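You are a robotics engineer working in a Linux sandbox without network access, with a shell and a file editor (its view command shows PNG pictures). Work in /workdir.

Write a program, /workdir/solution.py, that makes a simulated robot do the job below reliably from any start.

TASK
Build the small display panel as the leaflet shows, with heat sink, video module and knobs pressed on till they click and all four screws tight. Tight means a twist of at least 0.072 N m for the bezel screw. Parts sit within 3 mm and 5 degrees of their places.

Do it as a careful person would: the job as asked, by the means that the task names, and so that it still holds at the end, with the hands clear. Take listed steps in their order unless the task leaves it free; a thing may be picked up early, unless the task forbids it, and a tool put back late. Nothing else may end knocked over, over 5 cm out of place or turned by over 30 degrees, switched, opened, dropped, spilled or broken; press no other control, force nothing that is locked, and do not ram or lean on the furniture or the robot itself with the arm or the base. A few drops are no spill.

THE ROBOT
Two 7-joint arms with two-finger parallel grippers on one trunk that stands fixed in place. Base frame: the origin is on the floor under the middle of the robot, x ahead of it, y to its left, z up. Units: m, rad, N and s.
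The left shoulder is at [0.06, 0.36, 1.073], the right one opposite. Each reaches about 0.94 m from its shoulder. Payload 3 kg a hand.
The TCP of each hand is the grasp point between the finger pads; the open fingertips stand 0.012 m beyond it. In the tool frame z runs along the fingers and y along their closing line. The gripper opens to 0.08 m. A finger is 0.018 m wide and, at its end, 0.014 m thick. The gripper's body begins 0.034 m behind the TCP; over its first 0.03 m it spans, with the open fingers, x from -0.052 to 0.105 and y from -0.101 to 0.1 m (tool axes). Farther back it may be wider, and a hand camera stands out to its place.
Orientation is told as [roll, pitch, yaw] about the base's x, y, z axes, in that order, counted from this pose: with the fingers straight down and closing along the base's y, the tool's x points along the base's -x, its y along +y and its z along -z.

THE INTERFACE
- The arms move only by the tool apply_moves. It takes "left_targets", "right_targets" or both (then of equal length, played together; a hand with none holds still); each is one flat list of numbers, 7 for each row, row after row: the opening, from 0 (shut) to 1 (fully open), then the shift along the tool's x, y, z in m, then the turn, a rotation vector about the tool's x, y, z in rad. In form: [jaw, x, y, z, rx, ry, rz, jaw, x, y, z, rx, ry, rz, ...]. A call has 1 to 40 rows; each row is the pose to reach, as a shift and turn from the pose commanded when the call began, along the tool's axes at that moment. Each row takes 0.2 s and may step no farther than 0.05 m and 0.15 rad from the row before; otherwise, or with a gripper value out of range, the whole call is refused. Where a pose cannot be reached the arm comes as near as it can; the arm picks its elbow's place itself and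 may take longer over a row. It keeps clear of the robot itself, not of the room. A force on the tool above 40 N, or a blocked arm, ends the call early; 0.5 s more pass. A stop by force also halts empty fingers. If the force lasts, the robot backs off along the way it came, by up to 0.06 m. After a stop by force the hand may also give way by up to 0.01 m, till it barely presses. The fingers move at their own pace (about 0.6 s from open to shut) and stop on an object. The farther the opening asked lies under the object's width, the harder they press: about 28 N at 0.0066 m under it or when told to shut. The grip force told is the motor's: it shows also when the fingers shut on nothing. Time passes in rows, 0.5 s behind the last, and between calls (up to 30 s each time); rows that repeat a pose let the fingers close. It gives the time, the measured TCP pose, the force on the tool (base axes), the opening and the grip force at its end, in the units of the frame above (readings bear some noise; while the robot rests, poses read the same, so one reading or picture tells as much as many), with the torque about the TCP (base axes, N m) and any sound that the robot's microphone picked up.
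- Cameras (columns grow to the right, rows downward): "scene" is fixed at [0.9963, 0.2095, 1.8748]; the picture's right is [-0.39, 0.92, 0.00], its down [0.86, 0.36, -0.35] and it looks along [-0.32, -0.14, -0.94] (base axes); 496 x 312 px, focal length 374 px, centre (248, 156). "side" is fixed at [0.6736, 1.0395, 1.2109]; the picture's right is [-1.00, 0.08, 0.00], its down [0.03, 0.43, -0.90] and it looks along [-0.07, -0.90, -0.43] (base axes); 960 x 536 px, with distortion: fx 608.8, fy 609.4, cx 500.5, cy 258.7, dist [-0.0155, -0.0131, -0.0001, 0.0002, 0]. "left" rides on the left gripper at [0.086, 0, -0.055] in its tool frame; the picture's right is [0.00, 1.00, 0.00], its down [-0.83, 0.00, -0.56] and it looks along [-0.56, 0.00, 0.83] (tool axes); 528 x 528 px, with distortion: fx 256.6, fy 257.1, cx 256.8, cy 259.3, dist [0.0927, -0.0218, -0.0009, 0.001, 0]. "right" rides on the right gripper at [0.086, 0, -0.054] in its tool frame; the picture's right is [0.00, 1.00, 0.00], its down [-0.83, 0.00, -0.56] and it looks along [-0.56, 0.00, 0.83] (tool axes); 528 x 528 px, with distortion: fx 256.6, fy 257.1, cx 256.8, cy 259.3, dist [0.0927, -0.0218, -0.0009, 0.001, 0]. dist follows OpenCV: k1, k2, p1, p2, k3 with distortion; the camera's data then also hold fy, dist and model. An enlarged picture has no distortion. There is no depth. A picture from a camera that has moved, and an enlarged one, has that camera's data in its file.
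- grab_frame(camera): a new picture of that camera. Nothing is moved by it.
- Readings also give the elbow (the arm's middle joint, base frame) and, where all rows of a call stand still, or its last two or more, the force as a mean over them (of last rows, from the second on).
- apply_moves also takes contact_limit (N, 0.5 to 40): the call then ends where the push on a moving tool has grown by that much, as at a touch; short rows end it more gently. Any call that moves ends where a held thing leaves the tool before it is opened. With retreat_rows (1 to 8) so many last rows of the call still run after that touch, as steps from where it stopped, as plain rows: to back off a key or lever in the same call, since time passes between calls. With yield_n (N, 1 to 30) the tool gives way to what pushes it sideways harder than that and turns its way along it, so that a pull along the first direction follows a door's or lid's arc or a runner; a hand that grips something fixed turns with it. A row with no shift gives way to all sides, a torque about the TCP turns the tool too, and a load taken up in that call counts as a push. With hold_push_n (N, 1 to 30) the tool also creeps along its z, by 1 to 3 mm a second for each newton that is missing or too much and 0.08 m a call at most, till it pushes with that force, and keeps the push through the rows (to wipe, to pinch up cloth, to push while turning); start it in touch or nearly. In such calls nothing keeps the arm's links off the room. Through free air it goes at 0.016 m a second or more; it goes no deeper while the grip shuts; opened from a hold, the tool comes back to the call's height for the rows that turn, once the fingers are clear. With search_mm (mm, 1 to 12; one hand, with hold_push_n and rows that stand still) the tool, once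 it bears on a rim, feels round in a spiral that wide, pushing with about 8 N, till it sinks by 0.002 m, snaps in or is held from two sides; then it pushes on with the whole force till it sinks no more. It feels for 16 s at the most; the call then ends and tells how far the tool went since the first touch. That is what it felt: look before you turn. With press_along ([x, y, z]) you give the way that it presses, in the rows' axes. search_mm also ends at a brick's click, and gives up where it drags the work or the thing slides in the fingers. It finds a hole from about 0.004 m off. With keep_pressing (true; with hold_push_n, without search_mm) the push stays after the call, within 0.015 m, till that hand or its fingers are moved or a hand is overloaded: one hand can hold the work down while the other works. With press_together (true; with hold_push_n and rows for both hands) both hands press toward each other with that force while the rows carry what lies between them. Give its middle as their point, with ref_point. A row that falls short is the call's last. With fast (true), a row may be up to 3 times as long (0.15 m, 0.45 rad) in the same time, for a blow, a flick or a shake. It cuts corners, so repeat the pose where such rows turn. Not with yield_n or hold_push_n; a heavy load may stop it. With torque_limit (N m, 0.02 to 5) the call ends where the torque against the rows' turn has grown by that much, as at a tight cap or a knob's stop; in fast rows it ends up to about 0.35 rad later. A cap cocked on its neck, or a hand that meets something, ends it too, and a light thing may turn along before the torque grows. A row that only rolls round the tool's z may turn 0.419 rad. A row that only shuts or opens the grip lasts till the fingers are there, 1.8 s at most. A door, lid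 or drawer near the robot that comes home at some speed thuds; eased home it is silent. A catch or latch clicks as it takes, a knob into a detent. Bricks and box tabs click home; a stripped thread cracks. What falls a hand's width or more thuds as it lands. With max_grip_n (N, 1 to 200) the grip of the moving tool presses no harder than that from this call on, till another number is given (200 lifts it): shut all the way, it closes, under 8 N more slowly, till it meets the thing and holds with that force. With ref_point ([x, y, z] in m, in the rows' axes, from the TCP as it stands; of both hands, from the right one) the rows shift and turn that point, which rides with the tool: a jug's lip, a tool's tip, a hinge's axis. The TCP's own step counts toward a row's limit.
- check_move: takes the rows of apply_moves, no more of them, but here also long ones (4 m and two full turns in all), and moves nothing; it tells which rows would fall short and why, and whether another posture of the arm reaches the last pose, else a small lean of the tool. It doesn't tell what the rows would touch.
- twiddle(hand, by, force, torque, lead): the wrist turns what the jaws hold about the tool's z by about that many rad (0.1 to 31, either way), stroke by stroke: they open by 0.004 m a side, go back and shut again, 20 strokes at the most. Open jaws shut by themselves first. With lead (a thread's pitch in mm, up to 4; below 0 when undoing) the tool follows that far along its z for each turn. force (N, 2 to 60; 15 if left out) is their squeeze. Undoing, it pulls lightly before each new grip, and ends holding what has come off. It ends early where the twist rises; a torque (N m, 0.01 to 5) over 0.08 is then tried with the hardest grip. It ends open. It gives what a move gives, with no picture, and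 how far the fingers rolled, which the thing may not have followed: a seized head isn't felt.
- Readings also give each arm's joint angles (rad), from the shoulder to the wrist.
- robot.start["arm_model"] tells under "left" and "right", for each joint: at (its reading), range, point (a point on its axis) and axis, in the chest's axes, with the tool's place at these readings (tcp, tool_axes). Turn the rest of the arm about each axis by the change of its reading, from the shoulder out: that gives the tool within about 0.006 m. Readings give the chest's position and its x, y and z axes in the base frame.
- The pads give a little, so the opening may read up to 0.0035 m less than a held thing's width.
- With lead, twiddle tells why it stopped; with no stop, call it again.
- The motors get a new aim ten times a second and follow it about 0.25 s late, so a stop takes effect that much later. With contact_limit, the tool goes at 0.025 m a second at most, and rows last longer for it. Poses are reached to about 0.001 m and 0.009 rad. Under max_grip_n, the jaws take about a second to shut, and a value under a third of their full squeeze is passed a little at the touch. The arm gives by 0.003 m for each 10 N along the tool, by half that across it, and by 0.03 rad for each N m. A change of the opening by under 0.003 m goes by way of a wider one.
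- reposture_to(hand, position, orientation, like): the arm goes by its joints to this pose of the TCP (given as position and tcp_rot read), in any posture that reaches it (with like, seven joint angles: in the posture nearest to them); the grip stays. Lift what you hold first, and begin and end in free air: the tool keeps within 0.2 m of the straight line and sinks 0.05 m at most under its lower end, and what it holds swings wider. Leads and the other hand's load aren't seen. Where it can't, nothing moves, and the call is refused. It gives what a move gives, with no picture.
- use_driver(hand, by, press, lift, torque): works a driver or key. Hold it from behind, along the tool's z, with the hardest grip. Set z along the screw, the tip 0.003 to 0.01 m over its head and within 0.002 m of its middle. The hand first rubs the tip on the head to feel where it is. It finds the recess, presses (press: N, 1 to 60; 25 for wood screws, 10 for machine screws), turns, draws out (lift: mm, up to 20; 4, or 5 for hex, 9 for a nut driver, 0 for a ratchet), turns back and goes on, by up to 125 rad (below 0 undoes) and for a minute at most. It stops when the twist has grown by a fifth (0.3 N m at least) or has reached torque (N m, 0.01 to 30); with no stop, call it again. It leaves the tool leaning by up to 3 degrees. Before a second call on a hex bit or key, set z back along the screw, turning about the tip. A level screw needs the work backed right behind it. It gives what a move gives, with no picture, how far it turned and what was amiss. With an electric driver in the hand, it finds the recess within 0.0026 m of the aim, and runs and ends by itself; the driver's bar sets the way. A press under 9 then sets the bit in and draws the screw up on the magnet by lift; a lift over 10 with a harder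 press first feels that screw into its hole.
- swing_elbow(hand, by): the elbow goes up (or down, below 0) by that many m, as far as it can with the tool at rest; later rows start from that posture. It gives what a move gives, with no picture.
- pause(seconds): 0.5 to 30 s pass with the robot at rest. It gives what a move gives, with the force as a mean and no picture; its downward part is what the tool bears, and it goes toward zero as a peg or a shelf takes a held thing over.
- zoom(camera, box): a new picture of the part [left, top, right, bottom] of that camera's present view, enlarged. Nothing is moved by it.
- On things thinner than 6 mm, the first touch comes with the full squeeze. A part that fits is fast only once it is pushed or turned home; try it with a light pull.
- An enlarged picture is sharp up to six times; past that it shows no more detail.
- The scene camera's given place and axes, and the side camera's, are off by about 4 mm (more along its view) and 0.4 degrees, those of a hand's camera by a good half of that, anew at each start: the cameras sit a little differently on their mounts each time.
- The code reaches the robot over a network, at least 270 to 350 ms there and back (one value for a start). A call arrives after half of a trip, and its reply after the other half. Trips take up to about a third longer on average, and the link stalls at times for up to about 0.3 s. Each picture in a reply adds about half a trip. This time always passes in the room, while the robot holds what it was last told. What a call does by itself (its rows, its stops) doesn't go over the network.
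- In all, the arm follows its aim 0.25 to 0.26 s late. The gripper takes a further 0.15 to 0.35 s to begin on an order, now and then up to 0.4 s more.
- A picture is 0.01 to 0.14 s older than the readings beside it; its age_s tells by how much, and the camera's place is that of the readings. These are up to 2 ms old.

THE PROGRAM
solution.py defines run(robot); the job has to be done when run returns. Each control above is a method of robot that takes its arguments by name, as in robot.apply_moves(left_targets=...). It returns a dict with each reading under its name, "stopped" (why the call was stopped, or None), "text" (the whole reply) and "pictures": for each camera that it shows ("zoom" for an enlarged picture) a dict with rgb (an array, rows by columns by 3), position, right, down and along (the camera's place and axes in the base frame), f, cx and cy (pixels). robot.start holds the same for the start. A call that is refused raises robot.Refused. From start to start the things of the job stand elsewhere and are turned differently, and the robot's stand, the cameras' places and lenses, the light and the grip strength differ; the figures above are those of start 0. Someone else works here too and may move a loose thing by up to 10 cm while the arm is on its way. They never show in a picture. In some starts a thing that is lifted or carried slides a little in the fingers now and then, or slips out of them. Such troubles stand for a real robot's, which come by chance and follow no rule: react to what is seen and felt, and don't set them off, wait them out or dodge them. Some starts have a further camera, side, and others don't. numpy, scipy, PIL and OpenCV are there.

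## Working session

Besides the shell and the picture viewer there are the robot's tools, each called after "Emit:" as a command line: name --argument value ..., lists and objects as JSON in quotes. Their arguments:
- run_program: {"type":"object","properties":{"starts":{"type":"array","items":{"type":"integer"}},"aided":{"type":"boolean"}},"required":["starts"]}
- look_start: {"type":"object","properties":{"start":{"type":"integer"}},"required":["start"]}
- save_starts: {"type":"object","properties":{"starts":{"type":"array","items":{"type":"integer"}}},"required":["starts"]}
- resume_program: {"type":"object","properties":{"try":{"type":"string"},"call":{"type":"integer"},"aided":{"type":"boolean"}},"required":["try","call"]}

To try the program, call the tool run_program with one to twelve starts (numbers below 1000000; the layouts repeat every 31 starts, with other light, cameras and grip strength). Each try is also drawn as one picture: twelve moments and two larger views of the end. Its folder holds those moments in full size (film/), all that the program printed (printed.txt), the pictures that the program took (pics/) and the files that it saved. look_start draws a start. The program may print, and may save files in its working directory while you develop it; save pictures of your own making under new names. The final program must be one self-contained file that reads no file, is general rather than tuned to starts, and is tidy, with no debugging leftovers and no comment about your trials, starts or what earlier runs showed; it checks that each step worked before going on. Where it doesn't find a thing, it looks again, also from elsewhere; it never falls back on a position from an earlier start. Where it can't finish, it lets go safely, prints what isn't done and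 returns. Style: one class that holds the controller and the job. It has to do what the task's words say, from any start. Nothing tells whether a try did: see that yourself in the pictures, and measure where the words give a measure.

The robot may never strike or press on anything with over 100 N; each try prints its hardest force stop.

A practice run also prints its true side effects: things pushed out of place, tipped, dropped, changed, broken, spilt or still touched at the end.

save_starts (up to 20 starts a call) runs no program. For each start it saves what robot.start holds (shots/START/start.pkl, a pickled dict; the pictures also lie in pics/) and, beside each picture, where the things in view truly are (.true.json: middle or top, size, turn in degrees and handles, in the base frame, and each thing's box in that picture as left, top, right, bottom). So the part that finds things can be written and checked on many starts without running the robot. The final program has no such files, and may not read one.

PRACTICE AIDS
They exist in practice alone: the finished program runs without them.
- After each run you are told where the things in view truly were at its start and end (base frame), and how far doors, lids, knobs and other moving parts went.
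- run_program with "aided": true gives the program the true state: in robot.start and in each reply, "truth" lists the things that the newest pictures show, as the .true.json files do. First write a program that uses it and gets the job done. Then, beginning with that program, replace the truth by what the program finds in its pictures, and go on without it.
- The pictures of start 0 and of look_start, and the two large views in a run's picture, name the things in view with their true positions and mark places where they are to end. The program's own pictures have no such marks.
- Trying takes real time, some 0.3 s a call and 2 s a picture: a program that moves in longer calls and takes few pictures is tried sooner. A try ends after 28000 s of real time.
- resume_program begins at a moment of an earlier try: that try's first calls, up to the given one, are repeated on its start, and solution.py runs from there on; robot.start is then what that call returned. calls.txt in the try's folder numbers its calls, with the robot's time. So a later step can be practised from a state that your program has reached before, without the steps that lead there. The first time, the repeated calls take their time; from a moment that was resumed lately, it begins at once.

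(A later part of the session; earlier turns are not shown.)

```bash
cd /workdir; grep -n -E -i "screw|bezel|HOLES" src/b_shapes.py; grep -h -B1 -A0 " 8 3 z" runs/04[0-3]*/log.txt | grep -v '^--' | paste - - | grep -E 'w [0-8]\.[0-9] ' | awk '{$1="";print}' | sed -e 's/.mv//g' | cut -c1-150
```

```text
85:ONE_WAY = ("display", "bezel")  # these look the same either way round, but go in the way they are laid out
86:HOLES = [(109, -42), (109, 42), (-109, -42), (-109, 42)]
98:    screw = shape([head, post(3.6, 14, 15.7), post(2.4, 0, 12)],
100:    return dict(knob=knob, speaker=speaker, screw=screw)
126:    bezel = shape(bars, outline(block(125, 58, 0, 6, corner=12), DARK, 10) + trim, 2.2, 2)
127:    return dict(board=board, display=display, bezel=bezel)
132:    inside = ([block(125, 58, 0, 4, corner=12), post(20.5, 0, 9.5, 51)] + [post(7, 0, 38.1, *at) for at in HOLES]
136:    inserts = [edge for at in HOLES for edge in outline(post(5.5, 38.1, 39, *at), WARM, 1.4)]
151:    screwdriver = shape([post(2.9, -4, 99), neck, post(15, 122, 142), handle, cap],
155:    return dict(plain, leaflet=leaflet, screwdriver=screwdriver, unknown=unknown, stand=stand)
 742  left 3 z 821.8 F [0.1 0.4 1.3] w 7.6 r4 touch 370 744  left 8 3 z 814.6 F [-0.9 0.9 0.9] w 7.5 r8 sank
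 2279  left 3 z 822.3 F [ 0.2 -0.1 0.2] w 8.0 r3 touch 1153 2281  left 8 3 z 813.7 F [-1.2 -0.5 0.3] w 8.0 r8 sank
 587  right 3 z 822.9 F [-0.7 0.2 -0.1] w 7.6 r3 touch 321 588  right 8 3 z 815.0 F [ 0.1 -0.1 0.4] w 7.3 r8 sank
 610  right 3 z 822.1 F [-0.5 0.2 -0.1] w 7.8 r4 touch 327 612  right 8 3 z 813.1 F [-0.9 -0.1 1. ] w 7.7 r8 sank
 656  right 3 z 822.8 F [-0.5 0.4 0.6] w 8.2 r3 touch 352 657  right 8 3 z 813.3 F [ 0.2 -0.2 1.2] w 8.1 r8 sank
 767  right 3 z 821.9 F [-0.6 -0.7 0. ] w 8.1 r3 touch 411 768  right 8 3 z 813.2 F [0.3 0.4 1.2] w 8.1 r8 sank
 563  right 3 z 822.4 F [ 0.8 0.4 -0.4] w 8.1 r3 touch 314 565  right 8 3 z 813.2 F [-1.6 0.6 0.7] w 7.8 r8 sank
 758  right 3 z 822.3 F [ 0.8 -0.1 0. ] w 7.9 r3 touch 383 759  right 8 3 z 813.2 F [0. 0.9 0.1] w 8.1 r8 sank
 809  right 3 z 825.2 F [ 0.2 -0.1 0. ] w 8.0 r3 touch 408 811  right 8 3 z 815.2 F [-0.4 -0.2 1.2] w 8.0 r8 sank
 511  left 3 z 824.0 F [ 1.4 0.2 -0.5] w 7.9 r3 touch 295 512  left 8 3 z 815.3 F [-1.2 0. 0.5] w 7.9 r8 sank
 563  left 3 z 823.4 F [ 0.1 -0.7 0.8] w 8.0 r3 touch 327 564  left 8 3 z 815.5 F [ 1.4 -0.4 1.3] w 8.0 r8 sank
 598  left 3 z 822.1 F [0.4 0.2 0.1] w 7.7 r4 touch 323 600  left 8 3 z 815.3 F [1.3 1. 1.4] w 7.6 r8 sank
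 654  right 3 z 822.4 F [-0.6 -0.1 0. ] w 8.0 r3 touch 354 656  right 8 3 z 814.2 F [-0.3 -0.6 1.7] w 7.6 r8 sank
 848  right 3 z 824.2 F [ 0.1 0. -0.6] w 7.7 r3 touch 479 849  right 8 3 z 815.8 F [-0.7 -1. -0.9] w 7.7 r8 sank
 623  right 3 z 823.6 F [-0.3 -0.3 0.9] w 7.6 r4 touch 340 624  right 8 3 z 815.4 F [ 0.1 -0.1 0.8] w 7.6 r8 sank
 886  left 3 z 825.2 F [0.7 0.1 0.7] w 7.6 r2 touch 460 887  left 8 3 z 816.5 F [ 0.7 -1. 1.2] w 7.6 r8 sank
 657  right 3 z 823.7 F [ 0.3 0.2 -0.3] w 7.7 r2 touch 302 658  right 8 3 z 814.8 F [ 0.4 -0.6 -0.2] w 7.8 r8 sank
 761  right 3 z 821.9 F [ 0. -0.1 -0.8] w 8.1 r3 touch 361 762  right 8 3 z 813.2 F [ 0.6 -0.3 0.9] w 8.0 r8 sank
 611  right 3 z 822.5 F [ 0.7 -1.2 0.8] w 8.0 r3 touch 336 613  right 8 3 z 814.6 F [0.2 0.3 0.1] w 7.9 r8 sank
 674  right 3 z 823.7 F [ 0. 0.2 -0.2] w 7.9 r3 touch 368 676  right 8 3 z 815.8 F [-0.6 0.7 0.2] w 7.9 r8 sank
 805  left 3 z 822.9 F [-1.4 0.8 0.2] w 7.7 r3 touch 420 806  left 8 3 z 815.3 F [-0.1 -0.7 1. ] w 7.7 r8 sank
 869  left 3 z 824.2 F [0.2 0.8 0.4] w 7.8 r4 touch 447 871  left 8 3 z 815.6 F [ 0.3 -0.7 0.2] w 7.8 r8 sank
 688  right 3 z 821.9 F [-0.4 -0.2 0.2] w 7.9 r3 touch 401 690  right 8 3 z 813.3 F [-0.9 -1. 1.5] w 7.8 r8 sank
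 735  right 3 z 822.6 F [0. 1. 0.7] w 8.0 r4 touch 423 737  right 8 3 z 813.1 F [0.8 0.9 0.3] w 8.0 r8 sank
 507  right 3 z 824.2 F [-0.2 -0.6 -0.1] w 8.1 r3 touch 295 508  right 8 3 z 816.7 F [0.2 0.3 0.8] w 8.1 r8 sank
 608  right 3 z 821.9 F [ 0.3 -0.5 0.8] w 8.2 r4 touch 337 610  right 8 3 z 813.4 F [-0.7 -0.4 0.8] w 8.1 r8 sank
 683  right 3 z 823.8 F [0. 0.5 0.5] w 8.1 r3 touch 376 684  right 8 3 z 815.2 F [ 0.5 -0.1 0.5] w 8.1 r8 sank
 723  right 3 z 823.4 F [-0.3 0. 0.5] w 8.3 r2 touch 398 724  right 8 3 z 815.4 F [0.5 0.8 1.4] w 8.3 r8 sank
 833  right 3 z 824.1 F [-0.1 0.8 0. ] w 7.9 r4 touch 453 835  right 8 3 z 815.8 F [0.1 0.2 2. ] w 7.9 r8 sank
 667  right 3 z 822.8 F [-1. 0.1 0.3] w 7.9 r5 touch 304 669  right 8 3 z 817.0 F [-0.4 0.4 1.3] w 7.8 r8 sank
 750  left 3 z 826.1 F [0.2 0.9 0.4] w 7.8 r5 touch 332 752  left 8 3 z 824.9 F [1.2 0.2 8.2] w 8.2
 801  left 3 z 820.1 F [ 0.6 -0.2 -0.5] w 7.9 r3 touch 352 802  left 8 3 z 813.2 F [-0.4 0. 1.6] w 7.9 r8 sank
 575  right 3 z 823.9 F [ 0.6 -0.2 0.7] w 7.4 r3 touch 326 577  right 8 3 z 815.9 F [0.7 0.2 0.8] w 7.4 r8 sank
 623  right 3 z 822.1 F [ 0.2 1. -0.3] w 7.9 r3 touch 354 625  right 8 3 z 813.8 F [0.3 0.7 0.7] w 8.0 r8 sank
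 671  right 3 z 822.8 F [-0.4 0.4 0.5] w 7.9 r3 touch 382 673  right 8 3 z 814.8 F [0.5 0.4 1.7] w 7.8 r8 sank
 709  right 3 z 822.6 F [ 0.1 0.3 -0.5] w 8.0 r3 touch 365 710  right 8 3 z 813.4 F [ 0.1 -0.8 1.1] w 8.0 r8 sank
 1015  right 3 z 821.9 F [-0.5 -0.5 0.2] w 8.2 r4 touch 454 1017  right 8 3 z 813.3 F [-0.8 0.4 0.5] w 7.8 r8 sank
 1083  right 3 z 821.4 F [-0.2 0. 1.2] w 8.1 r4 touch 487 1085  right 8 3 z 815.1 F [-0.5 -0.5 1.1] w 0.0 r8 sank
 513  right 3 z 824.2 F [0.5 0.5 0.4] w 8.1 r4 touch 294 514  right 8 3 z 816.0 F [-0.1 0.3 -0.2] w 8.1 r8 sank
 553  right 3 z 823.0 F [-0.4 0.1 0.8] w 7.8 r2 touch 316 555  right 8 3 z 815.8 F [-0.1 0. 1.4] w 7.8 r8 sank
 642  right 3 z 822.7 F [ 0.2 -0.2 0. ] w 7.9 r4 touch 343 643  right 8 3 z 814.6 F [1.8 0.1 0.2] w 7.9 r8 sank
 914  right 3 z 822.9 F [ 0.4 -0.9 -0.5] w 7.6 r4 touch 487 916  right 8 3 z 816.0 F [-0.7 -0.3 1.1] w 7.8 r8 sank
 963  right 3 z 823.3 F [0.4 0.3 1.9] w 7.6 r4 touch 512 965  right 8 3 z 822.7 F [-2.4 -1.1 7.9] w 7.7
 670  left 3 z 822.7 F [ 0.2 -0.4 -0.3] w 7.5 r2 touch 351 671  left 8 3 z 815.2 F [-1.3 0.9 2.2] w 7.6 r8 sank
 729  right 3 z 819.3 F [-0.7 -3. 1. ] w 7.7 r7 touch 382 731  right 8 3 z 815.5 F [ 0.8 -1.2 -0.2] w 7.8 r8 sank
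 769  right 3 z 823.9 F [-0.2 0.1 0.4] w 7.7 r3 touch 404 770  right 8 3 z 823.3 F [-1.2 2.3 8.2] w 7.7
 818  right 3 z 824.7 F [-0.4 0.8 -0.3] w 7.8 r3 touch 426 820  right 8 3 z 816.1 F [-0.2 0.8 0.5] w 7.8 r8 sank
```

```bash
cd /workdir; for s in 110 112 114; do echo == $s; n=$(grep -n "snap" runs/043_start$s/log.txt | tail -1 | cut -d: -f1); grep -c snap runs/043_start$s/log.txt; sed -n "$((n-12)),$((n+14))p" runs/043_start$s/log.txt | grep -v -E 'PRINT|recover saved|gauge' | cut -c1-150; done
```

```text
== 110
4
 573 1028 plan knob right w30 cost 2.2 grip 15 pick [  8.  -11.5  -7. ] 
 577 1033    .mv right 4 z 762.3 F [0.3 0.5 0. ] w 36.7   
 578 1038 close_on w 28.2 hover q0.94 e4.8 off [0.22 -0.08 -0.26|-0.1 -0.1 -0.0] 
 583 1048 has_slid knob False q0.88 e3.6 [-1.08 -0.43 0.46|0.6 -1.1 1.3]  at [ 11. -11. -41.] 
 586 1050    .mv right 3 z 836.6 F [ 0.3  0.  -0.2] w 28.2  r5 touch 
 587 1052    .mv right 10 z 836.1 F [ 1.6 -1.5 10.9] w 28.2   
 588 1055    .mv right 10 3 z 827.2 F [-0.2 -1.1  2.8] w 28.2  r8 sank 
 590 1063 install ('knob', '', 'saved 590') 
 599 1077 look knob left ok q0.65 e3.1 rel (-98.5 -2.2 48.1 y84.9 t3.1)  
 600 1077 plan knob left w30 cost 3.8 grip 0 pick [ 2.9 -1.  -4.8] 
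 604 1085    .mv left 3 z 833.3 F [1.2 1.3 1.9] w 0.1 snap r10 touch 
 605 1088    .mv left 20 z 833.1 F [-3.4  3.5 17.8] w 0.1   
 606 1092 press_home False 
 606 1092 install ('knob', '', 'saved 606') 
 612 1098 look knob left ok q0.80 e5.0 rel (-98.9 0.6 47.1 y102.2 t1.6)  
 613 1098 plan knob left w30 cost 3.7 grip 0 pick [ 1.2 -1.1 -2.4] 
 617 1105    .mv left 3 z 833.0 F [-0.4  0.8 -0.3] w 0.1  r8 touch 
 618 1107    .mv left 20 z 832.9 F [-7.6  2.1 20.3] w 0.1   
 619 1111 press_home False 
 619 1111 install ('knob', '', 'saved 619') 
 625 1117 look knob left ok q0.78 e4.7 rel (-99.4 0.8 47.2 y97.1 t1.4)  
 626 1117 plan knob left w30 cost 3.7 grip 0 pick [ 1.2 -0.8  7.4] 
 630 1126    .mv left 3 z 833.1 F [-0.3 -0.3 -0.1] w 0.1  r8 touch 
== 112
3
 544 1056 plan knob right w30 cost -1.0 grip 0 pick [ 0.2 -0.2 -2.3] 
 548 1060    .mv right 4 z 761.2 F [-0.7  0.2  0.7] w 36.7   
 549 1065 close_on w 28.4 hover q0.96 e4.9 off [-0.64 -0.04 -0.16|-0.0 0.0 0.2] 
 554 1074 has_slid knob False q0.89 e4.1 [-0.52 -0.11 0.67|-0.3 -0.6 -4.7]  at [-0. -0. -3.] 
 557 1077    .mv right 3 z 835.7 F [ 0.1 -0.4  0.6] w 28.4  r4 touch 
 558 1078    .mv right 10 z 835.5 F [0.  1.6 9.8] w 28.4   
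 559 1081    .mv right 10 3 z 823.3 F [-1.   0.5  0.5] w 28.3  r8 sank 
 561 1090 install ('knob', '', 'saved 561') 
 567 1096 look knob right ok q0.78 e4.7 rel (100.2 0.7 46.4 y155.6 t0.6)  
 568 1096 plan knob left w30 cost 3.9 grip 0 pick [ 0.6 -0.   2.5] 
 575 1113    .mv left 3 z 832.9 F [-0.3 -0.4  0. ] w 0.2 snap r9 touch 
 576 1116    .mv left 20 z 832.6 F [-8.1  4.9 20.5] w 0.2   
 577 1120 press_home False 
 577 1120 install ('knob', '', 'saved 577') 
 583 1127 look knob left ok q0.68 e3.5 rel (97.7 0.7 47.0 y162.1 t5.4)  
 584 1127 plan knob left w30 cost 0.2 grip 0 pick [ 4.7 -2.6 -6.1] 
 588 1134    .mv left 4 z 822.1 F [ 0.6 -0.3  0.4] w 36.7   
 589 1139 close_on w 28.5 hover q0.63 e2.0 off [-0.02 0.84 0.22|-0.0 0.0 0.0] 
 590 1139    .mv left z 836.3 F [ 0.2  5.9 -4.6] w 28.5   
 592 1141    .mv left z 855.2 F [-0.7  1.8  1. ] w 0.0  r6 the held thing left the tool 
 592 1144 !! install the knob slipped out of the fingers
 599 1151 look knob left ok q0.72 e4.0 rel (100.2 -0.1 46.8 y83.3 t1.0)  
 599 1151 hunt knob -> knob (695.1 41.1 800.8 y-6.6 t1.0) 
== 114
5
 749 1336 !! install the knob is not where it was
 773 1362 look knob right ok q0.77 e4.6 rel (583.9 13.1 -13.1 y104.4 t0.7)  
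 773 1362 hunt knob -> knob (706.5 -641.8 740.9 y14.4 t0.7) cpu 5
 777 1369 look knob right ok q0.84 e4.5 rel (584.0 12.9 -13.6 y123.5 t0.9)  
 777 1369 plan knob right w30 cost 0.1 grip 0 pick [-0.1  0.9 -3. ] 
 781 1372    .mv right 4 z 761.3 F [ 0.4  0.1 -0.2] w 37.1   
 782 1378 close_on w 28.6 hover q0.93 e4.7 off [0.23 0.23 -0.43|0.0 0.1 -0.4] 
 787 1388 has_slid knob False q0.83 e3.5 [-1.52 -0.49 0.12|-0.3 -1.8 -6.5]  at [ 0. -0. -2.] 
 790 1391    .mv right 3 z 835.4 F [-0.1  0.6  0. ] w 28.6  r3 touch 
 791 1392    .mv right 10 z 834.9 F [-0.1 -1.  10.4] w 28.6   
 792 1395    .mv right 10 3 z 823.3 F [-0.4 -1.3  2.8] w 28.6 snap r8 sank 
 794 1403 install ('knob', '', 'saved 794') cpu 7
 800 1409 look knob right ok q0.69 e3.6 rel (-97.6 0.0 48.5 y177.8 t2.1)  
 801 1409 plan knob left w30 cost 4.0 grip 0 pick [-0.5 -2.  -5.3] 
 808 1426    .mv left 3 z 833.3 F [0.1 0.  0.5] w 0.0  r8 touch 
 809 1429    .mv left 7.0 z 833.3 F [-0.7  0.9  6.6] w 0.0   
 810 1433 press_home True 
 810 1433 install ('knob', '=========', 'saved 810') 
```

```bash
cd /workdir; dev/lg 043_start114 520 745 150 | grep -v -E 'gauge|plan None|identify|find_large' | grep -E 'knob|snap|press_home' | head -40; echo; grep -h -B2 "press_home" runs/04[013]*/log.txt | grep -v '^--' | paste - - - | awk '{$1="";$2="";print}' | sed -e 's/.mv//g;s/F \[[^]]*\]//g' | awk '{print $2,$4,($7=="snap"?"SNAP":""),$0}' | sed -E 's/^(\S+ \S+ \S*).* (left|right) ([0-9.]+) z ([0-9.]+) +w \S+ (snap)?.*(True|False)/\1 \3 \4 \5 \6/' | awk '{k=$0; gsub(/\.[0-9]+/,"",k); c[k]++} END{for(k in c) print c[k], k}' | sort -k3 | head -50
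```

```text
 524  951 look knob right ok q0.86 e4.8 rel (348.4 -37.3 -1.9 y93.6 t1.1)  
 524  951 plan knob right w30 cost -0.5 grip 0 pick [-0.9 -0.6 -7.1] 
 533  967 has_slid knob False q0.87 e4.1 [-1.23 0.14 0.51|-1.0 -0.8 5.1]  at [-0.  0. -3.] 
 540  984 install ('knob', '', 'saved 540') 
 546  990 look knob right ok q0.67 e3.3 rel (102.0 2.0 49.4 y147.3 t2.4)  
 547  990 plan knob right w30 cost -0.2 grip 0 pick [-0.8 -2.2 -5.5] 
 556 1008 has_slid knob False q0.87 e4.1 [-0.09 0.42 -0.89|-1.4 -0.5 -4.8]  at [-0. -0. -3.] 
 563 1026 install ('knob', '', 'saved 563') 
 569 1032 look knob right ok q0.71 e3.8 rel (102.0 -0.4 50.2 y152.0 t2.4)  
 570 1032 plan knob right w30 cost -0.2 grip 0 pick [-2.  -1.3 -0.6] 
 579 1049 has_slid knob False q0.85 e3.8 [-1.38 0.04 0.36|-1.5 -1.8 -4.2]  at [-0.  0. -3.] 
 586 1067 install ('knob', '', 'saved 586') 
 592 1073 look knob right ok q0.69 e3.5 rel (102.7 0.2 50.2 y87.7 t2.1)  
 593 1073 plan knob right w30 cost -0.2 grip 0 pick [-2.1 -0.6 -5. ] 
 602 1090 has_slid knob False q0.86 e4.0 [-1.60 0.32 0.50|-1.9 -2.3 -0.7]  at [-0. -0. -3.] 
 609 1108 install ('knob', '', 'saved 609') 
 615 1114 look knob right ok q0.63 e2.9 rel (101.6 1.2 47.9 y92.3 t4.9)  
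 616 1114 plan knob right w30 cost -0.0 grip 0 pick [-3.8 -3.2 -0.6] 
 621 1126    .mv right z 823.6 F [-1.  -0.2 -0.3] w 28.8 snap  
 625 1131 has_slid knob True q0.83 e3.3 [1.13 -0.38 -0.01|-0.0 6.0 1.0]  at [-0. -0. -3.] 
 628 1134 has_slid knob True q0.82 e3.2 [1.16 -0.01 -0.13|3.4 6.5 12.3]  at [ 5. -3. -2.] 
 631 1138 has_slid knob False q0.79 e2.9 [0.83 -0.26 0.36|3.7 5.7 9.9]  at [12. -5. -4.] 
 638 1155 install ('knob', '', 'saved 638') 
 644 1161 look knob right ok q0.66 e3.2 rel (100.6 1.3 48.8 y141.9 t2.3)  
 645 1161 plan knob right w30 cost 3.8 grip 0 pick [-1.5 -1.8  4.3] 
 651 1177 press_home False 
 651 1177 install ('knob', '', 'saved 651') 
 657 1184 look knob right ok q0.74 e4.2 rel (100.3 2.4 49.2 y143.5 t2.5)  
 658 1184 plan knob right w30 cost -0.2 grip 0 pick [-2.3 -1.   5.6] 
 667 1200 has_slid knob False q0.83 e3.6 [-0.92 0.14 0.38|-1.2 0.9 2.9]  at [-0.  0. -3.] 
 674 1215 install ('knob', '', 'saved 674') 
 680 1221 look knob right ok q0.66 e3.2 rel (102.0 0.7 49.4 y149.8 t1.9)  
 681 1221 plan knob right w30 cost -0.2 grip 0 pick [-0.5 -1.9 -2.9] 
 690 1237 has_slid knob False q0.85 e3.9 [-0.01 0.31 -0.28|-1.7 -0.3 1.0]  at [ 0. -0. -3.] 
 697 1255 install ('knob', '', 'saved 697') 
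 703 1261 look knob right ok q0.67 e3.3 rel (102.1 0.9 50.3 y149.6 t3.8)  
 704 1261 plan knob right w30 cost -0.1 grip 0 pick [-3.7 -0.8 -3. ] 
 713 1278 has_slid knob True q0.88 e4.1 [-1.86 0.20 1.00|-2.3 -3.4 0.8]  at [ 0.  0. -3.] 
 716 1280 has_slid knob False q0.88 e4.2 [-0.25 0.56 -0.06|-2.2 -3.5 1.9]  at [ 0.  0. -3.] 
 721 1287    .mv right 10 3 z 824.5 F [-1.4 -0.3  1.5] w 28.8 snap r8 sank 

22 3 791  6 791  True
7 3 792  6 791  True
6 3 792  6 792  True
35 3 792  8 792  True
5 3 832  20 832  False
22 3 832  7 832  True
1 3 832 SNAP 20 832  False
20 3 833  20 832  False
12 3 833  20 833  False
10 3 833  7 832  True
24 3 833  7 833  True
1 3 833 SNAP 20 832  False
1 3 833 SNAP 20 833  False
1 3 834  7 833  True
```

```bash
cd /workdir; dev/lg 043_start114 524 586 120 | grep -E 'mv|close_on|gauge'; dev/lg 043_start114 615 652 120 | grep -E 'mv|close_on'; echo; grep -h -A5 "has_slid knob False" runs/04[013]*/log.txt | grep -E '\.mv' | sed -e 's/.*\.mv//;s/F \[[^]]*\]//;s/ w [0-9.]*//' | awk '{ if ($2=="3") printf "\n"; printf "%s |", $0}' | sed -e 's/left//g;s/right//g;s/  */ /g;s/r[0-9]* touch//' | sort | awk 'NR%2==0' | head -60
```

```text
 528  956    .mv right 4 z 773.5 F [0.3 0.  0.5] w 36.9   
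 529  961 close_on w 28.6 hover q0.89 e4.3 off [0.58 -0.44 0.13|0.1 -0.1 0.2] 
 534  967 gauge bezel right q0.87 e4.9 (694.7 -56.0 754.0 y-90.2 t0.0) 
 536  970    .mv right 3 z 836.6 F [-0.3  0.   0.3] w 28.6  r4 touch 
 537  971    .mv right 10 z 836.2 F [-0.7  0.2 10. ] w 28.6   
 538  974    .mv right 10 3 z 828.6 F [-0.5 -0.4 -0.2] w 28.6  r8 sank 
 547  990 gauge bezel right q0.95 e7.7 (694.3 -58.1 754.0 y-89.9 t0.0) 
 551  998    .mv right 4 z 824.4 F [-0.2  0.3 -1.3] w 36.8   
 552 1004 close_on w 28.8 hover q0.82 e3.7 off [-0.40 -0.03 -0.25|0.2 -0.2 -0.0] 
 557 1008 gauge bezel right q0.89 e5.1 (695.2 -56.3 754.0 y-89.9 t0.0) 
 559 1010    .mv right 3 z 834.9 F [-0.7  0.5  0.7] w 28.8  r5 touch 
 560 1012    .mv right 10 z 834.4 F [-0.5 -0.4  9.5] w 28.4   
 561 1015    .mv right 10 3 z 824.9 F [-0.4 -0.9  0.6] w 28.4  r8 sank 
 570 1032 gauge bezel right q0.93 e7.5 (694.0 -57.9 754.0 y-90.0 t0.0) 
 574 1040    .mv right 4 z 825.6 F [ 0.4 -0.2  1.2] w 37.7   
 575 1045 close_on w 28.3 hover q0.84 e3.9 off [0.46 0.62 0.15|0.1 -0.2 -0.2] 
 580 1049 gauge bezel right q0.87 e4.9 (694.7 -55.9 754.0 y-90.0 t0.0) 
 582 1052    .mv right 3 z 836.1 F [0.8 0.2 1.2] w 28.3  r4 touch 
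 583 1054    .mv right 10 z 835.7 F [-0.5  0.  10.2] w 28.5   
 584 1056    .mv right 10 3 z 825.8 F [-1.4  0.7  1.1] w 28.5  r8 sank 
 620 1122    .mv right 4 z 823.3 F [-0.2 -0.8 -0.6] w 37.4   
 621 1126    .mv right z 823.6 F [-1.  -0.2 -0.3] w 28.8 snap  
 621 1127 close_on w 28.8 hover q0.73 e2.9 off [-1.35 0.04 0.45|-0.0 -0.0 0.2] 
 622 1127    .mv right z 838.6 F [ 2.8  3.3 -4.8] w 28.4   
 634 1141    .mv right 3 z 832.9 F [-0.4 -1.6 -2.1] w 28.3  r6 touch 
 635 1143    .mv right 10 z 824.4 F [-4.2 -7.6  6.9] w 28.3   
 636 1146    .mv right 10 3 z 824.4 F [ 1.5  0.5 -1.5] w 28.3  r8 sank 
 649 1170    .mv right 3 z 833.3 F [ 0.7 -0.6 -0.7] w 0.0  r8 touch 
 650 1173    .mv right 20 z 833.2 F [-6.7 -4.5 20.1] w 0.0   

 3 z 760.8  |
 3 z 761.7  |
 3 z 821.8 snap  | 10 z 821.8 |
 3 z 823.0 snap  | 10 z 822.9 |
 3 z 823.3 snap  | 10 z 823.2 |
 3 z 823.6 snap  | 10 z 823.4 |
 3 z 823.8 snap  | 10 z 823.7 |
 3 z 824.3 snap  | 10 z 824.3 |
 3 z 824.4 snap  | 10 z 824.4 |
 3 z 824.6 snap  | 10 z 824.6 |
 3 z 825.0  | 10 z 823.8 snap |
 3 z 827.4  | 10 z 823.8 snap |
 3 z 830.7  | 10 z 823.1 snap |
 3 z 831.9  | 10 z 823.9 snap |
 3 z 831.9  | 10 z 831.7 | 10 3 z 820.2 snap r8 sank |
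 3 z 832.5  | 10 z 822.6 snap |
 3 z 833.2  | 10 z 822.1 snap |
 3 z 833.9  | 10 z 823.7 snap |
 3 z 834.0  | 10 z 823.7 snap |
 3 z 834.2  | 10 z 833.8 | 10 3 z 821.8 snap r8 sank |
 3 z 834.5  | 10 z 833.8 | 10 3 z 821.6 snap r8 sank |
 3 z 834.8  | 10 z 834.9 | 10 3 z 823.2 snap r8 sank |
 3 z 834.9  | 10 z 834.4 | 10 3 z 824.9 r8 sank |
 3 z 835.4  | 10 z 834.9 | 10 3 z 823.3 snap r8 sank |
 3 z 835.5  | 10 z 824.5 snap |
 3 z 835.5  | 10 z 834.8 | 10 3 z 823.0 r8 sank |
 3 z 835.7  | 10 z 835.6 | 10 3 z 823.7 snap r8 sank |
 3 z 835.8  | 10 z 825.3 snap |
 3 z 835.9  | 10 z 824.4 snap |
 3 z 836.0  | 10 z 835.3 | 10 3 z 823.5 snap r8 sank |
 3 z 836.1  | 10 z 836.0 | 10 3 z 824.2 snap r8 sank |
 3 z 836.3  | 10 z 835.5 | 10 3 z 829.1 r8 sank |
 3 z 836.4  | 10 z 836.1 | 10 3 z 824.5 snap r8 sank |
 3 z 836.6  | 10 z 836.2 | 10 3 z 828.6 r8 sank |
 3 z 837.0  | 10 z 836.6 | 10 3 z 824.5 snap r8 sank |
 3 z 837.7  | 10 z 837.4 | 10 3 z 825.7 snap r8 sank |
```

```bash
cd /workdir; for s in 113 115; do cat runs/043_start$s/printed.txt | cut -c1-70 | head -32; done; dev/lg 043_start115 521 700 130 | grep -v -E 'plan None|identify|find_large|gauge' | head -40
```

```text
304 Setback: the bezel is not to be got at
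321 Setback: the bezel is not to be got at
338 Setback: the bezel is not to be got at
355 Setback: the bezel is not to be got at
487 Setback: the screw slipped out of the fingers
763 Setback: the screw is not to be got at
930 Setback: the screw is not to be got at
1088 Setback: the screw is not to be got at
1247 Setback: the screw is not to be got at
1393 Setback: the screw is not to be got at
1548 Setback: the screw is not to be got at
1723 Setback: the screw is not to be got at
1892 Setback: the screw is not to be got at
1903 Setback: the screw is not to be got at
1914 Setback: the screw is not to be got at
2071 Setback: the screw is not to be got at
2228 Setback: the screw is not to be got at
2393 Setback: the screw is not to be got at
2404 Setback: the screw is not to be got at
2570 Setback: the screw is not to be got at
2710 Setback: the screw is not where it was
2913 Setback: the screw has moved
2919 Setback: the screw is not where it was
3113 Setback: the screw is not to be got at
3269 Setback: the screw is not to be got at
3424 Setback: the screw is not to be got at
3586 Setback: the screw is not to be got at
3753 Setback: the screw is not to be got at
3952 Setback: the screw is not to be got at
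3952 GAVE UP ('screw',)
3955 Not done: fit screw 4, tighten screw 1, tighten screw 2, tighten 
3955 END pictures 1477 real 9093 cpu 2373
259 Setback: the display slipped out of the fingers
366 Setback: the screw slipped out of the fingers
525 Setback: the screw is not to be got at
822 Setback: the screw is not where it was
1073 Setback: the screw is not where it was
1323 Setback: the screw is not where it was
1550 Setback: the screw is not where it was
1778 Setback: the screw is not where it was
1984 Setback: the screw is not where it was
2195 Setback: the screw is not where it was
2422 Setback: the right hand has no clear way
2428 Setback: the screw is not to be got at
2678 Setback: the screw is not where it was
2928 Setback: the screw is not where it was
3177 Setback: the screw is not where it was
3392 Setback: the screw is not where it was
3611 Setback: the screw is not to be got at
3789 Setback: the screw is not where it was
3789 GAVE UP ('screw',)
3791 Not done: fit screw 4, tighten screw 1, tighten screw 2, tighten 
3791 END pictures 1367 real 8873 cpu 2465
 525 1034    .mv right 3 z 824.9 F [ 0.2  0.1 -0.9] w 66.6   
 525 1037 !! drag the screw is not to be got at
 525 1037 !! set_aside the screw is not to be got at
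 525 1037 !! install the screw is not to be got at
 532 1045 look screw right ok q0.72 e3.4 rel (100.2 -37.4 48.2 y53.5 t77.6)  
 591 1117 look screw right ok q0.65 e2.0 rel (61.8 -25.1 51.3 y104.0 t116.7)  
 629 1169 look screw right ok q0.78 e2.0 rel (105.6 64.5 24.3 y12.4 t90.9)  
 669 1223 look screw right ok q0.66 e2.2 rel (-53.8 23.8 46.8 y155.3 t86.2)  
 676 1262 look screw right ok q0.81 e2.2 rel (102.9 -1.3 54.2 y33.8 t146.7)  
 682 1271 look screw right NO q0.66 e1.8 rel (98.0 73.9 4.2 y-107.2 t88.6)  
 688 1283 look screw right NO q0.63 e1.7 rel (-27.6 -26.7 54.5 y75.9 t103.6)  
 692 1291 look screw right ok q0.76 e2.0 rel (62.1 -23.2 50.5 y80.0 t119.2)  
 696 1298 look screw right NO q0.46 e0.0 rel (133.0 -82.9 0.8 y20.7 t150.5)  
```

```bash
cd /workdir; dev/lg 043_start115 700 1400 130 | grep -E 'identify screw|hunt|survey|!!|e[3-9]\.[0-9] rel' | head -24; echo; dev/lg 043_start113 296 375 130 | grep -v -E 'gauge' | head -44;  dev/lg 043_start113 488 770 130 | grep -E 'identify screw|hunt|survey|!!|e[3-9]\.[0-9] rel'
```

```text
 804 1479 identify screw q0.93 e1.8 (691.4 -349.3 744.7 y-91.4 t90.0) 
 804 1479 survey ([], 'saved 804') cpu 6
 804 1479 hunt screw -> screw (691.4 -349.3 744.7 y-91.4 t90.0) cpu 126
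 822 1543 !! install the screw is not where it was
1069 1947 survey (['screw'], 'saved 1069') cpu 7
1069 1947 hunt screw -> screw (684.2 -358.4 751.9 y-141.7 t91.2) cpu 94
1073 1952 !! install the screw is not where it was
1304 2337 survey (['screw'], 'saved 1304') cpu 9
1304 2337 hunt screw -> screw (682.7 -356.4 750.3 y-9.5 t105.9) cpu 92
1323 2405 !! install the screw is not where it was

 300  574 look bezel left ok q0.87 e9.4 rel (-319.0 109.6 5.1 y6.1 t0.4)  
 300  574 plan None 
 300  574 plan None 
 300  574 plan None 
 300  574 plan None 
 304  609    .mv left 3 z 772.1 F [-0.3 -0.3  0.6] w 69.6   
 304  613 !! drag the bezel is not to be got at
 304  613 !! set_aside the bezel is not to be got at
 304  613 !! install the bezel is not to be got at
 313  626 look bezel left ok q0.90 e10.5 rel (-319.5 109.3 5.2 y5.9 t0.4)  
 313  626 hunt bezel -> bezel (907.0 408.6 759.3 y-84.3 t0.4) 
 317  632 look bezel left ok q0.91 e10.7 rel (-319.4 109.4 5.2 y6.0 t0.5)  
 317  632 plan None 
 317  632 plan None 
 317  632 plan None 
 317  632 plan None 
 321  667    .mv left 3 z 770.9 F [-1.3 -0.1 -0.4] w 69.8   
 321  671 !! drag the bezel is not to be got at
 321  671 !! set_aside the bezel is not to be got at
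 321  671 !! install the bezel is not to be got at
 330  684 look bezel left ok q0.91 e10.8 rel (-319.3 109.1 5.0 y6.1 t0.3)  
 330  684 hunt bezel -> bezel (906.7 408.4 759.0 y-84.1 t0.3) 
 334  690 look bezel left ok q0.91 e10.6 rel (-319.3 109.1 5.1 y6.1 t0.4)  
 334  690 plan None 
 334  690 plan None 
 334  690 plan None 
 334  690 plan None 
 338  726    .mv left 3 z 769.9 F [1.1 0.6 2.1] w 0.2   
 338  729 !! drag the bezel is not to be got at
 338  729 !! set_aside the bezel is not to be got at
 338  729 !! install the bezel is not to be got at
 347  741 look bezel left ok q0.90 e10.6 rel (-318.9 107.5 4.9 y5.9 t0.4)  
 347  741 hunt bezel -> bezel (905.1 408.0 759.0 y-84.3 t0.4) 
 351  748 look bezel left ok q0.90 e10.6 rel (-318.9 107.3 5.1 y5.9 t0.4)  
 351  748 plan None 
 351  748 plan None 
 351  748 plan None 
 351  748 plan None 
 355  783    .mv left 3 z 771.7 F [-0.4 -0.7 -1.4] w 70.3   
 355  787 !! drag the bezel is not to be got at
 355  787 !! set_aside the bezel is not to be got at
 355  787 !! install the bezel is not to be got at
 364  800 look bezel left ok q0.88 e10.0 rel (-319.0 107.3 5.0 y5.9 t0.4)  
 364  800 hunt bezel -> bezel (904.9 408.1 759.0 y-84.3 t0.4) 
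 720 1500 identify screw q0.65 e1.6 (979.3 158.3 742.6 y-33.9 t75.1) 
 720 1500 survey ([], 'saved 720') 
 720 1500 hunt screw -> screw (979.3 158.3 742.6 y-33.9 t75.1) cpu 105
 728 1514 look screw right ok q0.82 e6.3 rel (465.9 -167.6 -14.0 y96.0 t1.3)  
 753 1556 look screw right ok q0.85 e6.3 rel (109.4 43.5 37.7 y100.1 t2.0)  
 763 1574 look screw left ok q0.78 e3.7 rel (-64.7 186.3 -11.7 y52.8 t75.9)  
 763 1574 !! drag the screw is not to be got at
 763 1574 !! set_aside the screw is not to be got at
 763 1574 !! install the screw is not to be got at
 768 1604 look screw left ok q0.75 e3.4 rel (-64.8 186.4 -11.7 y54.7 t75.9)  
```

```bash
cd /workdir; for f in runs/0{3[5-9],4[0-3]}*/log.txt; do grep -B3 -A0 -E "mv (left|right) [0-9]+ 3 z" $f | grep -v '^--' | paste - - - - | grep -v -E 'has_slid (screw|knob)| w (7|8|28)\.[0-9] ' | sed -E 's/F \[[^]]*\]//g;s/\[[^]]*\]//g;s/\([^)]*\)//g;s/ +/ /g;s/\.mv//g' | sed "s|^|${f:5:12} |" | cut -c1-230; done | head -40
```

```text
035_start0/l  619 2139 close_on w 55.8 hover q0.94 e6.8 off 	 624 2147 has_slid display False q0.92 e6.6 T-err tilt 1 foot 805 at 	 626 2149  left 3 z 800.6 w 55.8 r6 touch 	 627 2151  left 8 3 z 794.3 w 55.8 
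035_start0/l  646 2201 close_on w 33.5 hover q0.98 e7.9 off 	 651 2209 has_slid bezel False q0.97 e6.8 T-err tilt 1 foot 828 at 	 653 2211  left 3 z 825.5 w 33.5 r7 touch 	 654 2214  left 8 3 z 806.3 w 33.5 r8 sank 
035_start13/  837 1439 has_slid speaker False q0.91 e5.4 T-err tilt 0 foot 778 at 	 838 1439 gauge board left q0.89 e3.7 	 840 1442  left 3 z 783.1 w 32.9 r4 touch 	 841 1444  left 8 3 z 778.1 w 32.9 r8 sank 
035_start14/  319 884 has_slid board True q0.93 e6.6 T-err tilt 3 foot 803 at 	 322 886 has_slid board False q0.93 e6.6 T-err tilt 1 foot 805 at 	 324 888  left 3 z 778.2 w 52.8 r22 touch 	 325 894  left 8 3 z 771.6 w 52.8 r8 sank
035_start14/  706 1746 close_on w 55.6 hover q0.96 e6.8 off 	 711 1754 has_slid display False q0.91 e5.8 T-err tilt 0 foot 804 at 	 713 1756  left 3 z 800.7 w 55.6 r7 touch 	 714 1759  left 8 3 z 796.1 w 55.3 
035_start14/  733 1807 close_on w 33.2 hover q0.99 e8.0 off 	 738 1817 has_slid bezel False q0.95 e6.7 T-err tilt 0 foot 831 at 	 740 1819  left 3 z 827.1 w 33.2 r6 touch 	 741 1821  left 8 3 z 807.8 w 33.2 r8 sank 
035_start15/  116 190 close_on w 32.6 hover q0.98 e6.3 off 	 121 199 has_slid board False q0.96 e6.5 T-err tilt 2 foot 802 at 	 123 201  left 3 z 786.7 w 32.6 r19 touch 	 124 206  left 8 3 z 777.8 w 32.6 r8 sank 
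035_start15/  315 569 has_slid speaker False q0.95 e5.6 T-err tilt 1 foot 778 at 	 316 569 gauge board right q0.89 e1.5 	 318 572  right 3 z 782.7 w 32.8 r5 touch 	 319 574  right 8 3 z 776.8 w 32.8 r8 sank 
035_start15/  392 698 has_slid bezel True q0.88 e5.6 T-err tilt 0 foot 828 at 	 395 700 has_slid bezel False q0.92 e6.1 T-err tilt 0 foot 827 at 	 397 703  left 3 z 823.0 w 33.6 r6 touch 	 398 705  left 8 3 z 806.0 w 33.7 
035_start17/  489 1004 close_on w 33.6 hover q0.77 e5.0 off 	 493 1008 has_slid bezel False q0.89 e5.9 T-err tilt 0 foot 828 at 	 495 1010  left 3 z 821.6 w 33.6 r8 touch 	 496 1012  left 8 3 z 806.4 w 33.6 r8 sank 
036_start31/  224 425 has_slid speaker False q0.89 e5.1 T-err tilt 1 foot 777 at 	 225 425 gauge board left q0.81 e3.0 	 227 428  left 3 z 781.4 w 32.8 r6 touch 	 228 430  left 8 3 z 777.0 w 32.8 r8 sank 
036_start31/  274 510 close_on w 33.3 hover q0.98 e7.8 off 	 279 518 has_slid bezel False q0.95 e6.5 T-err tilt 1 foot 828 at 	 281 520  left 3 z 821.0 w 33.3 r10 touch 	 282 523  left 8 3 z 808.3 w 33.3 r8 sank 
036_start31/  545 999 has_slid driver True q0.90 e3.9 T-err tilt 1 foot 909 at 	 548 1001 has_slid driver False q0.88 e3.8 T-err tilt 0 foot 909 at 	 550 1003  right 3 z 1002.2 w 42.0 r12 touch 	 551 1007  right 8 3 z 948.5 w 42.0
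036_start32/  220 422 has_slid speaker False q0.95 e5.5 T-err tilt 0 foot 779 at 	 221 422 gauge board right q0.85 e3.0 	 223 425  right 3 z 785.8 w 31.9 r5 touch 	 224 427  right 8 3 z 779.4 w 32.7 r8 sank 
036_start32/  273 520 close_on w 33.2 hover q0.98 e7.9 off 	 278 529 has_slid bezel False q0.94 e6.6 T-err tilt 0 foot 827 at 	 280 531  left 3 z 824.7 w 33.2 r7 touch 	 281 533  left 8 3 z 807.6 w 33.2 r8 sank 
036_start34/  249 457 close_on w 55.4 hover q0.96 e7.0 off 	 254 465 has_slid display False q0.91 e6.4 T-err tilt 1 foot 804 at 	 256 467  left 3 z 802.9 w 55.4 r5 touch 	 257 469  left 8 3 z 797.2 w 55.4 
036_start34/  567 1075 has_slid driver True q0.94 e4.1 T-err tilt 1 foot 908 at 	 570 1078 has_slid driver False q0.92 e4.0 T-err tilt 1 foot 909 at 	 572 1080  right 3 z 1002.2 w 42.0 r11 touch 	 573 1083  right 8 3 z 969.7 w 42.
036_start36/  543 1103 has_slid driver True q0.93 e4.2 T-err tilt 1 foot 910 at 	 546 1105 has_slid driver False q0.93 e4.2 T-err tilt 0 foot 910 at 	 548 1107  right 3 z 1002.7 w 42.0 r13 touch 	 549 1110  right 8 3 z 948.6 w 42.
036_start44/  210 379 has_slid speaker False q0.97 e5.7 T-err tilt 0 foot 780 at 	 211 379 gauge board right q0.55 e0.6 	 213 382  right 3 z 781.6 w 32.7 r7 touch 	 214 384  right 8 3 z 776.9 w 32.3 r8 sank 
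036_start45/  96 158 close_on w 53.1 hover q0.97 e7.3 off 	 101 166 has_slid board False q0.91 e6.4 T-err tilt 1 foot 804 at 	 103 168  left 3 z 779.1 w 53.1 r22 touch 	 104 174  left 8 3 z 771.9 w 53.0 
036_start45/  229 447 has_slid speaker False q0.95 e5.5 T-err tilt 1 foot 776 at 	 230 447 gauge board right q0.89 e1.6 	 232 449  right 3 z 784.4 w 32.7 r3 touch 	 233 451  right 8 3 z 778.9 w 32.7 r8 sank 
036_start45/  255 491 close_on w 55.3 hover q0.96 e7.0 off 	 260 499 has_slid display False q0.84 e5.5 T-err tilt 1 foot 804 at 	 262 501  left 3 z 802.5 w 55.3 r6 touch 	 263 503  left 8 3 z 796.3 w 55.3 r8 sank 
036_start46/  270 511 has_slid bezel True q0.92 e6.3 T-err tilt 0 foot 828 at 	 273 514 has_slid bezel False q0.93 e6.3 T-err tilt 1 foot 828 at 	 275 516  left 3 z 827.5 w 33.2 r6 touch 	 276 518  left 8 3 z 807.3 w 33.2 r8 sank 
036_start47/  184 697 close_on w 52.8 hover q0.97 e7.3 off 	 188 704 has_slid board False q0.93 e6.6 T-err tilt 0 foot 806 at 	 190 706  left 3 z 779.9 w 52.8 r21 touch 	 191 711  left 8 3 z 771.9 w 52.8 r8 sank 
036_start47/  346 1000 close_on w 33.1 hover q0.98 e8.0 off 	 351 1008 has_slid bezel False q0.92 e6.4 T-err tilt 0 foot 827 at 	 353 1010  left 3 z 819.2 w 33.1 r10 touch 	 354 1013  left 8 3 z 806.4 w 33.1 r8 sank 
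036_start48/  92 161 close_on w 52.7 hover q0.93 e6.7 off 	 97 169 has_slid board False q0.96 e6.9 T-err tilt 2 foot 803 at 	 99 171  left 3 z 779.7 w 52.7 r20 touch 	 100 176  left 8 3 z 772.0 w 52.7 r8 sank 
036_start48/  324 598 has_slid speaker False q0.89 e5.2 T-err tilt 0 foot 777 at 	 325 598 gauge board left q0.88 e3.4 	 327 600  left 3 z 781.1 w 33.0 r6 touch 	 328 602  left 8 3 z 778.5 w 33.0 r8 sank 
036_start48/  374 681 close_on w 33.3 hover q0.89 e6.7 off 	 378 687 has_slid bezel False q0.87 e5.7 T-err tilt 1 foot 828 at 	 380 689  left 3 z 826.1 w 33.3 r4 touch 	 381 691  left 8 3 z 806.3 w 33.3 r8 sank 
036_start49/  98 169 close_on w 52.6 hover q0.93 e6.7 off 	 102 176 has_slid board False q0.96 e6.9 T-err tilt 2 foot 802 at 	 104 178  left 3 z 779.4 w 52.6 r21 touch 	 105 183  left 8 3 z 771.8 w 52.6 
036_start49/  254 463 close_on w 55.4 hover q0.98 e7.3 off 	 258 470 has_slid display False q0.93 e6.7 T-err tilt 1 foot 804 at 	 260 472  left 3 z 802.0 w 55.4 r5 touch 	 261 474  left 8 3 z 796.5 w 55.4 
036_start49/  624 1154 gauge bezel right q0.99 e6.1 	 626 1157  right 3 z 833.7 w 29.0 r5 touch 	 627 1159  right 10 z 833.5 w 29.0 	 628 1161  right 10 3 z 822.1 w 29.0 snap r8 sank 
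036_start50/  241 438 has_slid speaker False q0.96 e5.7 T-err tilt 0 foot 779 at 	 242 438 gauge board right q0.90 e1.6 	 244 440  right 3 z 783.6 w 32.8 r5 touch 	 245 442  right 8 3 z 778.3 w 32.8 r8 sank 
036_start50/  543 1002 has_slid driver True q0.95 e4.4 T-err tilt 0 foot 909 at 	 546 1004 has_slid driver False q0.96 e4.5 T-err tilt 1 foot 910 at 	 548 1006  right 3 z 1004.2 w 41.8 r13 touch 	 549 1009  right 8 3 z 950.2 w 41.
039_start33/  265 507 has_slid bezel True q0.97 e6.7 T-err tilt 0 foot 830 at 	 268 510 has_slid bezel False q0.96 e6.7 T-err tilt 0 foot 829 at 	 270 512  left 3 z 826.1 w 33.5 r5 touch 	 271 514  left 8 3 z 807.0 w 33.5 
039_start35/  100 178 close_on w 52.7 hover q0.97 e7.3 off 	 105 186 has_slid board False q0.92 e6.4 T-err tilt 0 foot 803 at 	 107 189  left 3 z 779.8 w 52.7 r22 touch 	 108 194  left 8 3 z 772.1 w 52.7 r8 sank 
039_start35/  266 576 has_slid speaker False q0.96 e5.7 T-err tilt 1 foot 777 at 	 267 576 gauge board right q0.75 e1.2 	 269 579  right 3 z 783.2 w 32.9 r4 touch 	 270 580  right 8 3 z 778.0 w 32.9 r8 sank 
039_start37/  277 573 has_slid speaker False q0.79 e4.1 T-err tilt 1 foot 779 at 	 278 573 gauge board left q0.91 e3.6 	 280 575  left 3 z 780.4 w 32.8 r8 touch 	 281 578  left 8 3 z 776.6 w 32.8 
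039_start39/  325 607 close_on w 33.6 hover q0.80 e5.5 off 	 329 614 has_slid bezel False q0.90 e6.0 T-err tilt 0 foot 827 at 	 331 616  left 3 z 825.9 w 33.6 r6 touch 	 332 618  left 8 3 z 806.3 w 33.6 r8 sank 
039_start40/  255 479 close_on w 33.5 hover q0.85 e6.1 off 	 259 485 has_slid bezel False q0.93 e6.3 T-err tilt 1 foot 827 at 	 261 487  left 3 z 826.7 w 33.5 r4 touch 	 262 489  left 8 3 z 807.4 w 33.5 r8 sank 
039_start41/  431 1006 close_on w 55.5 hover q0.98 e7.3 off 	 436 1015 has_slid display False q0.94 e6.8 T-err tilt 1 foot 807 at 	 438 1017  left 3 z 802.2 w 55.5 r7 touch 	 439 1019  left 8 3 z 794.8 w 55.5 r8 sank 
```

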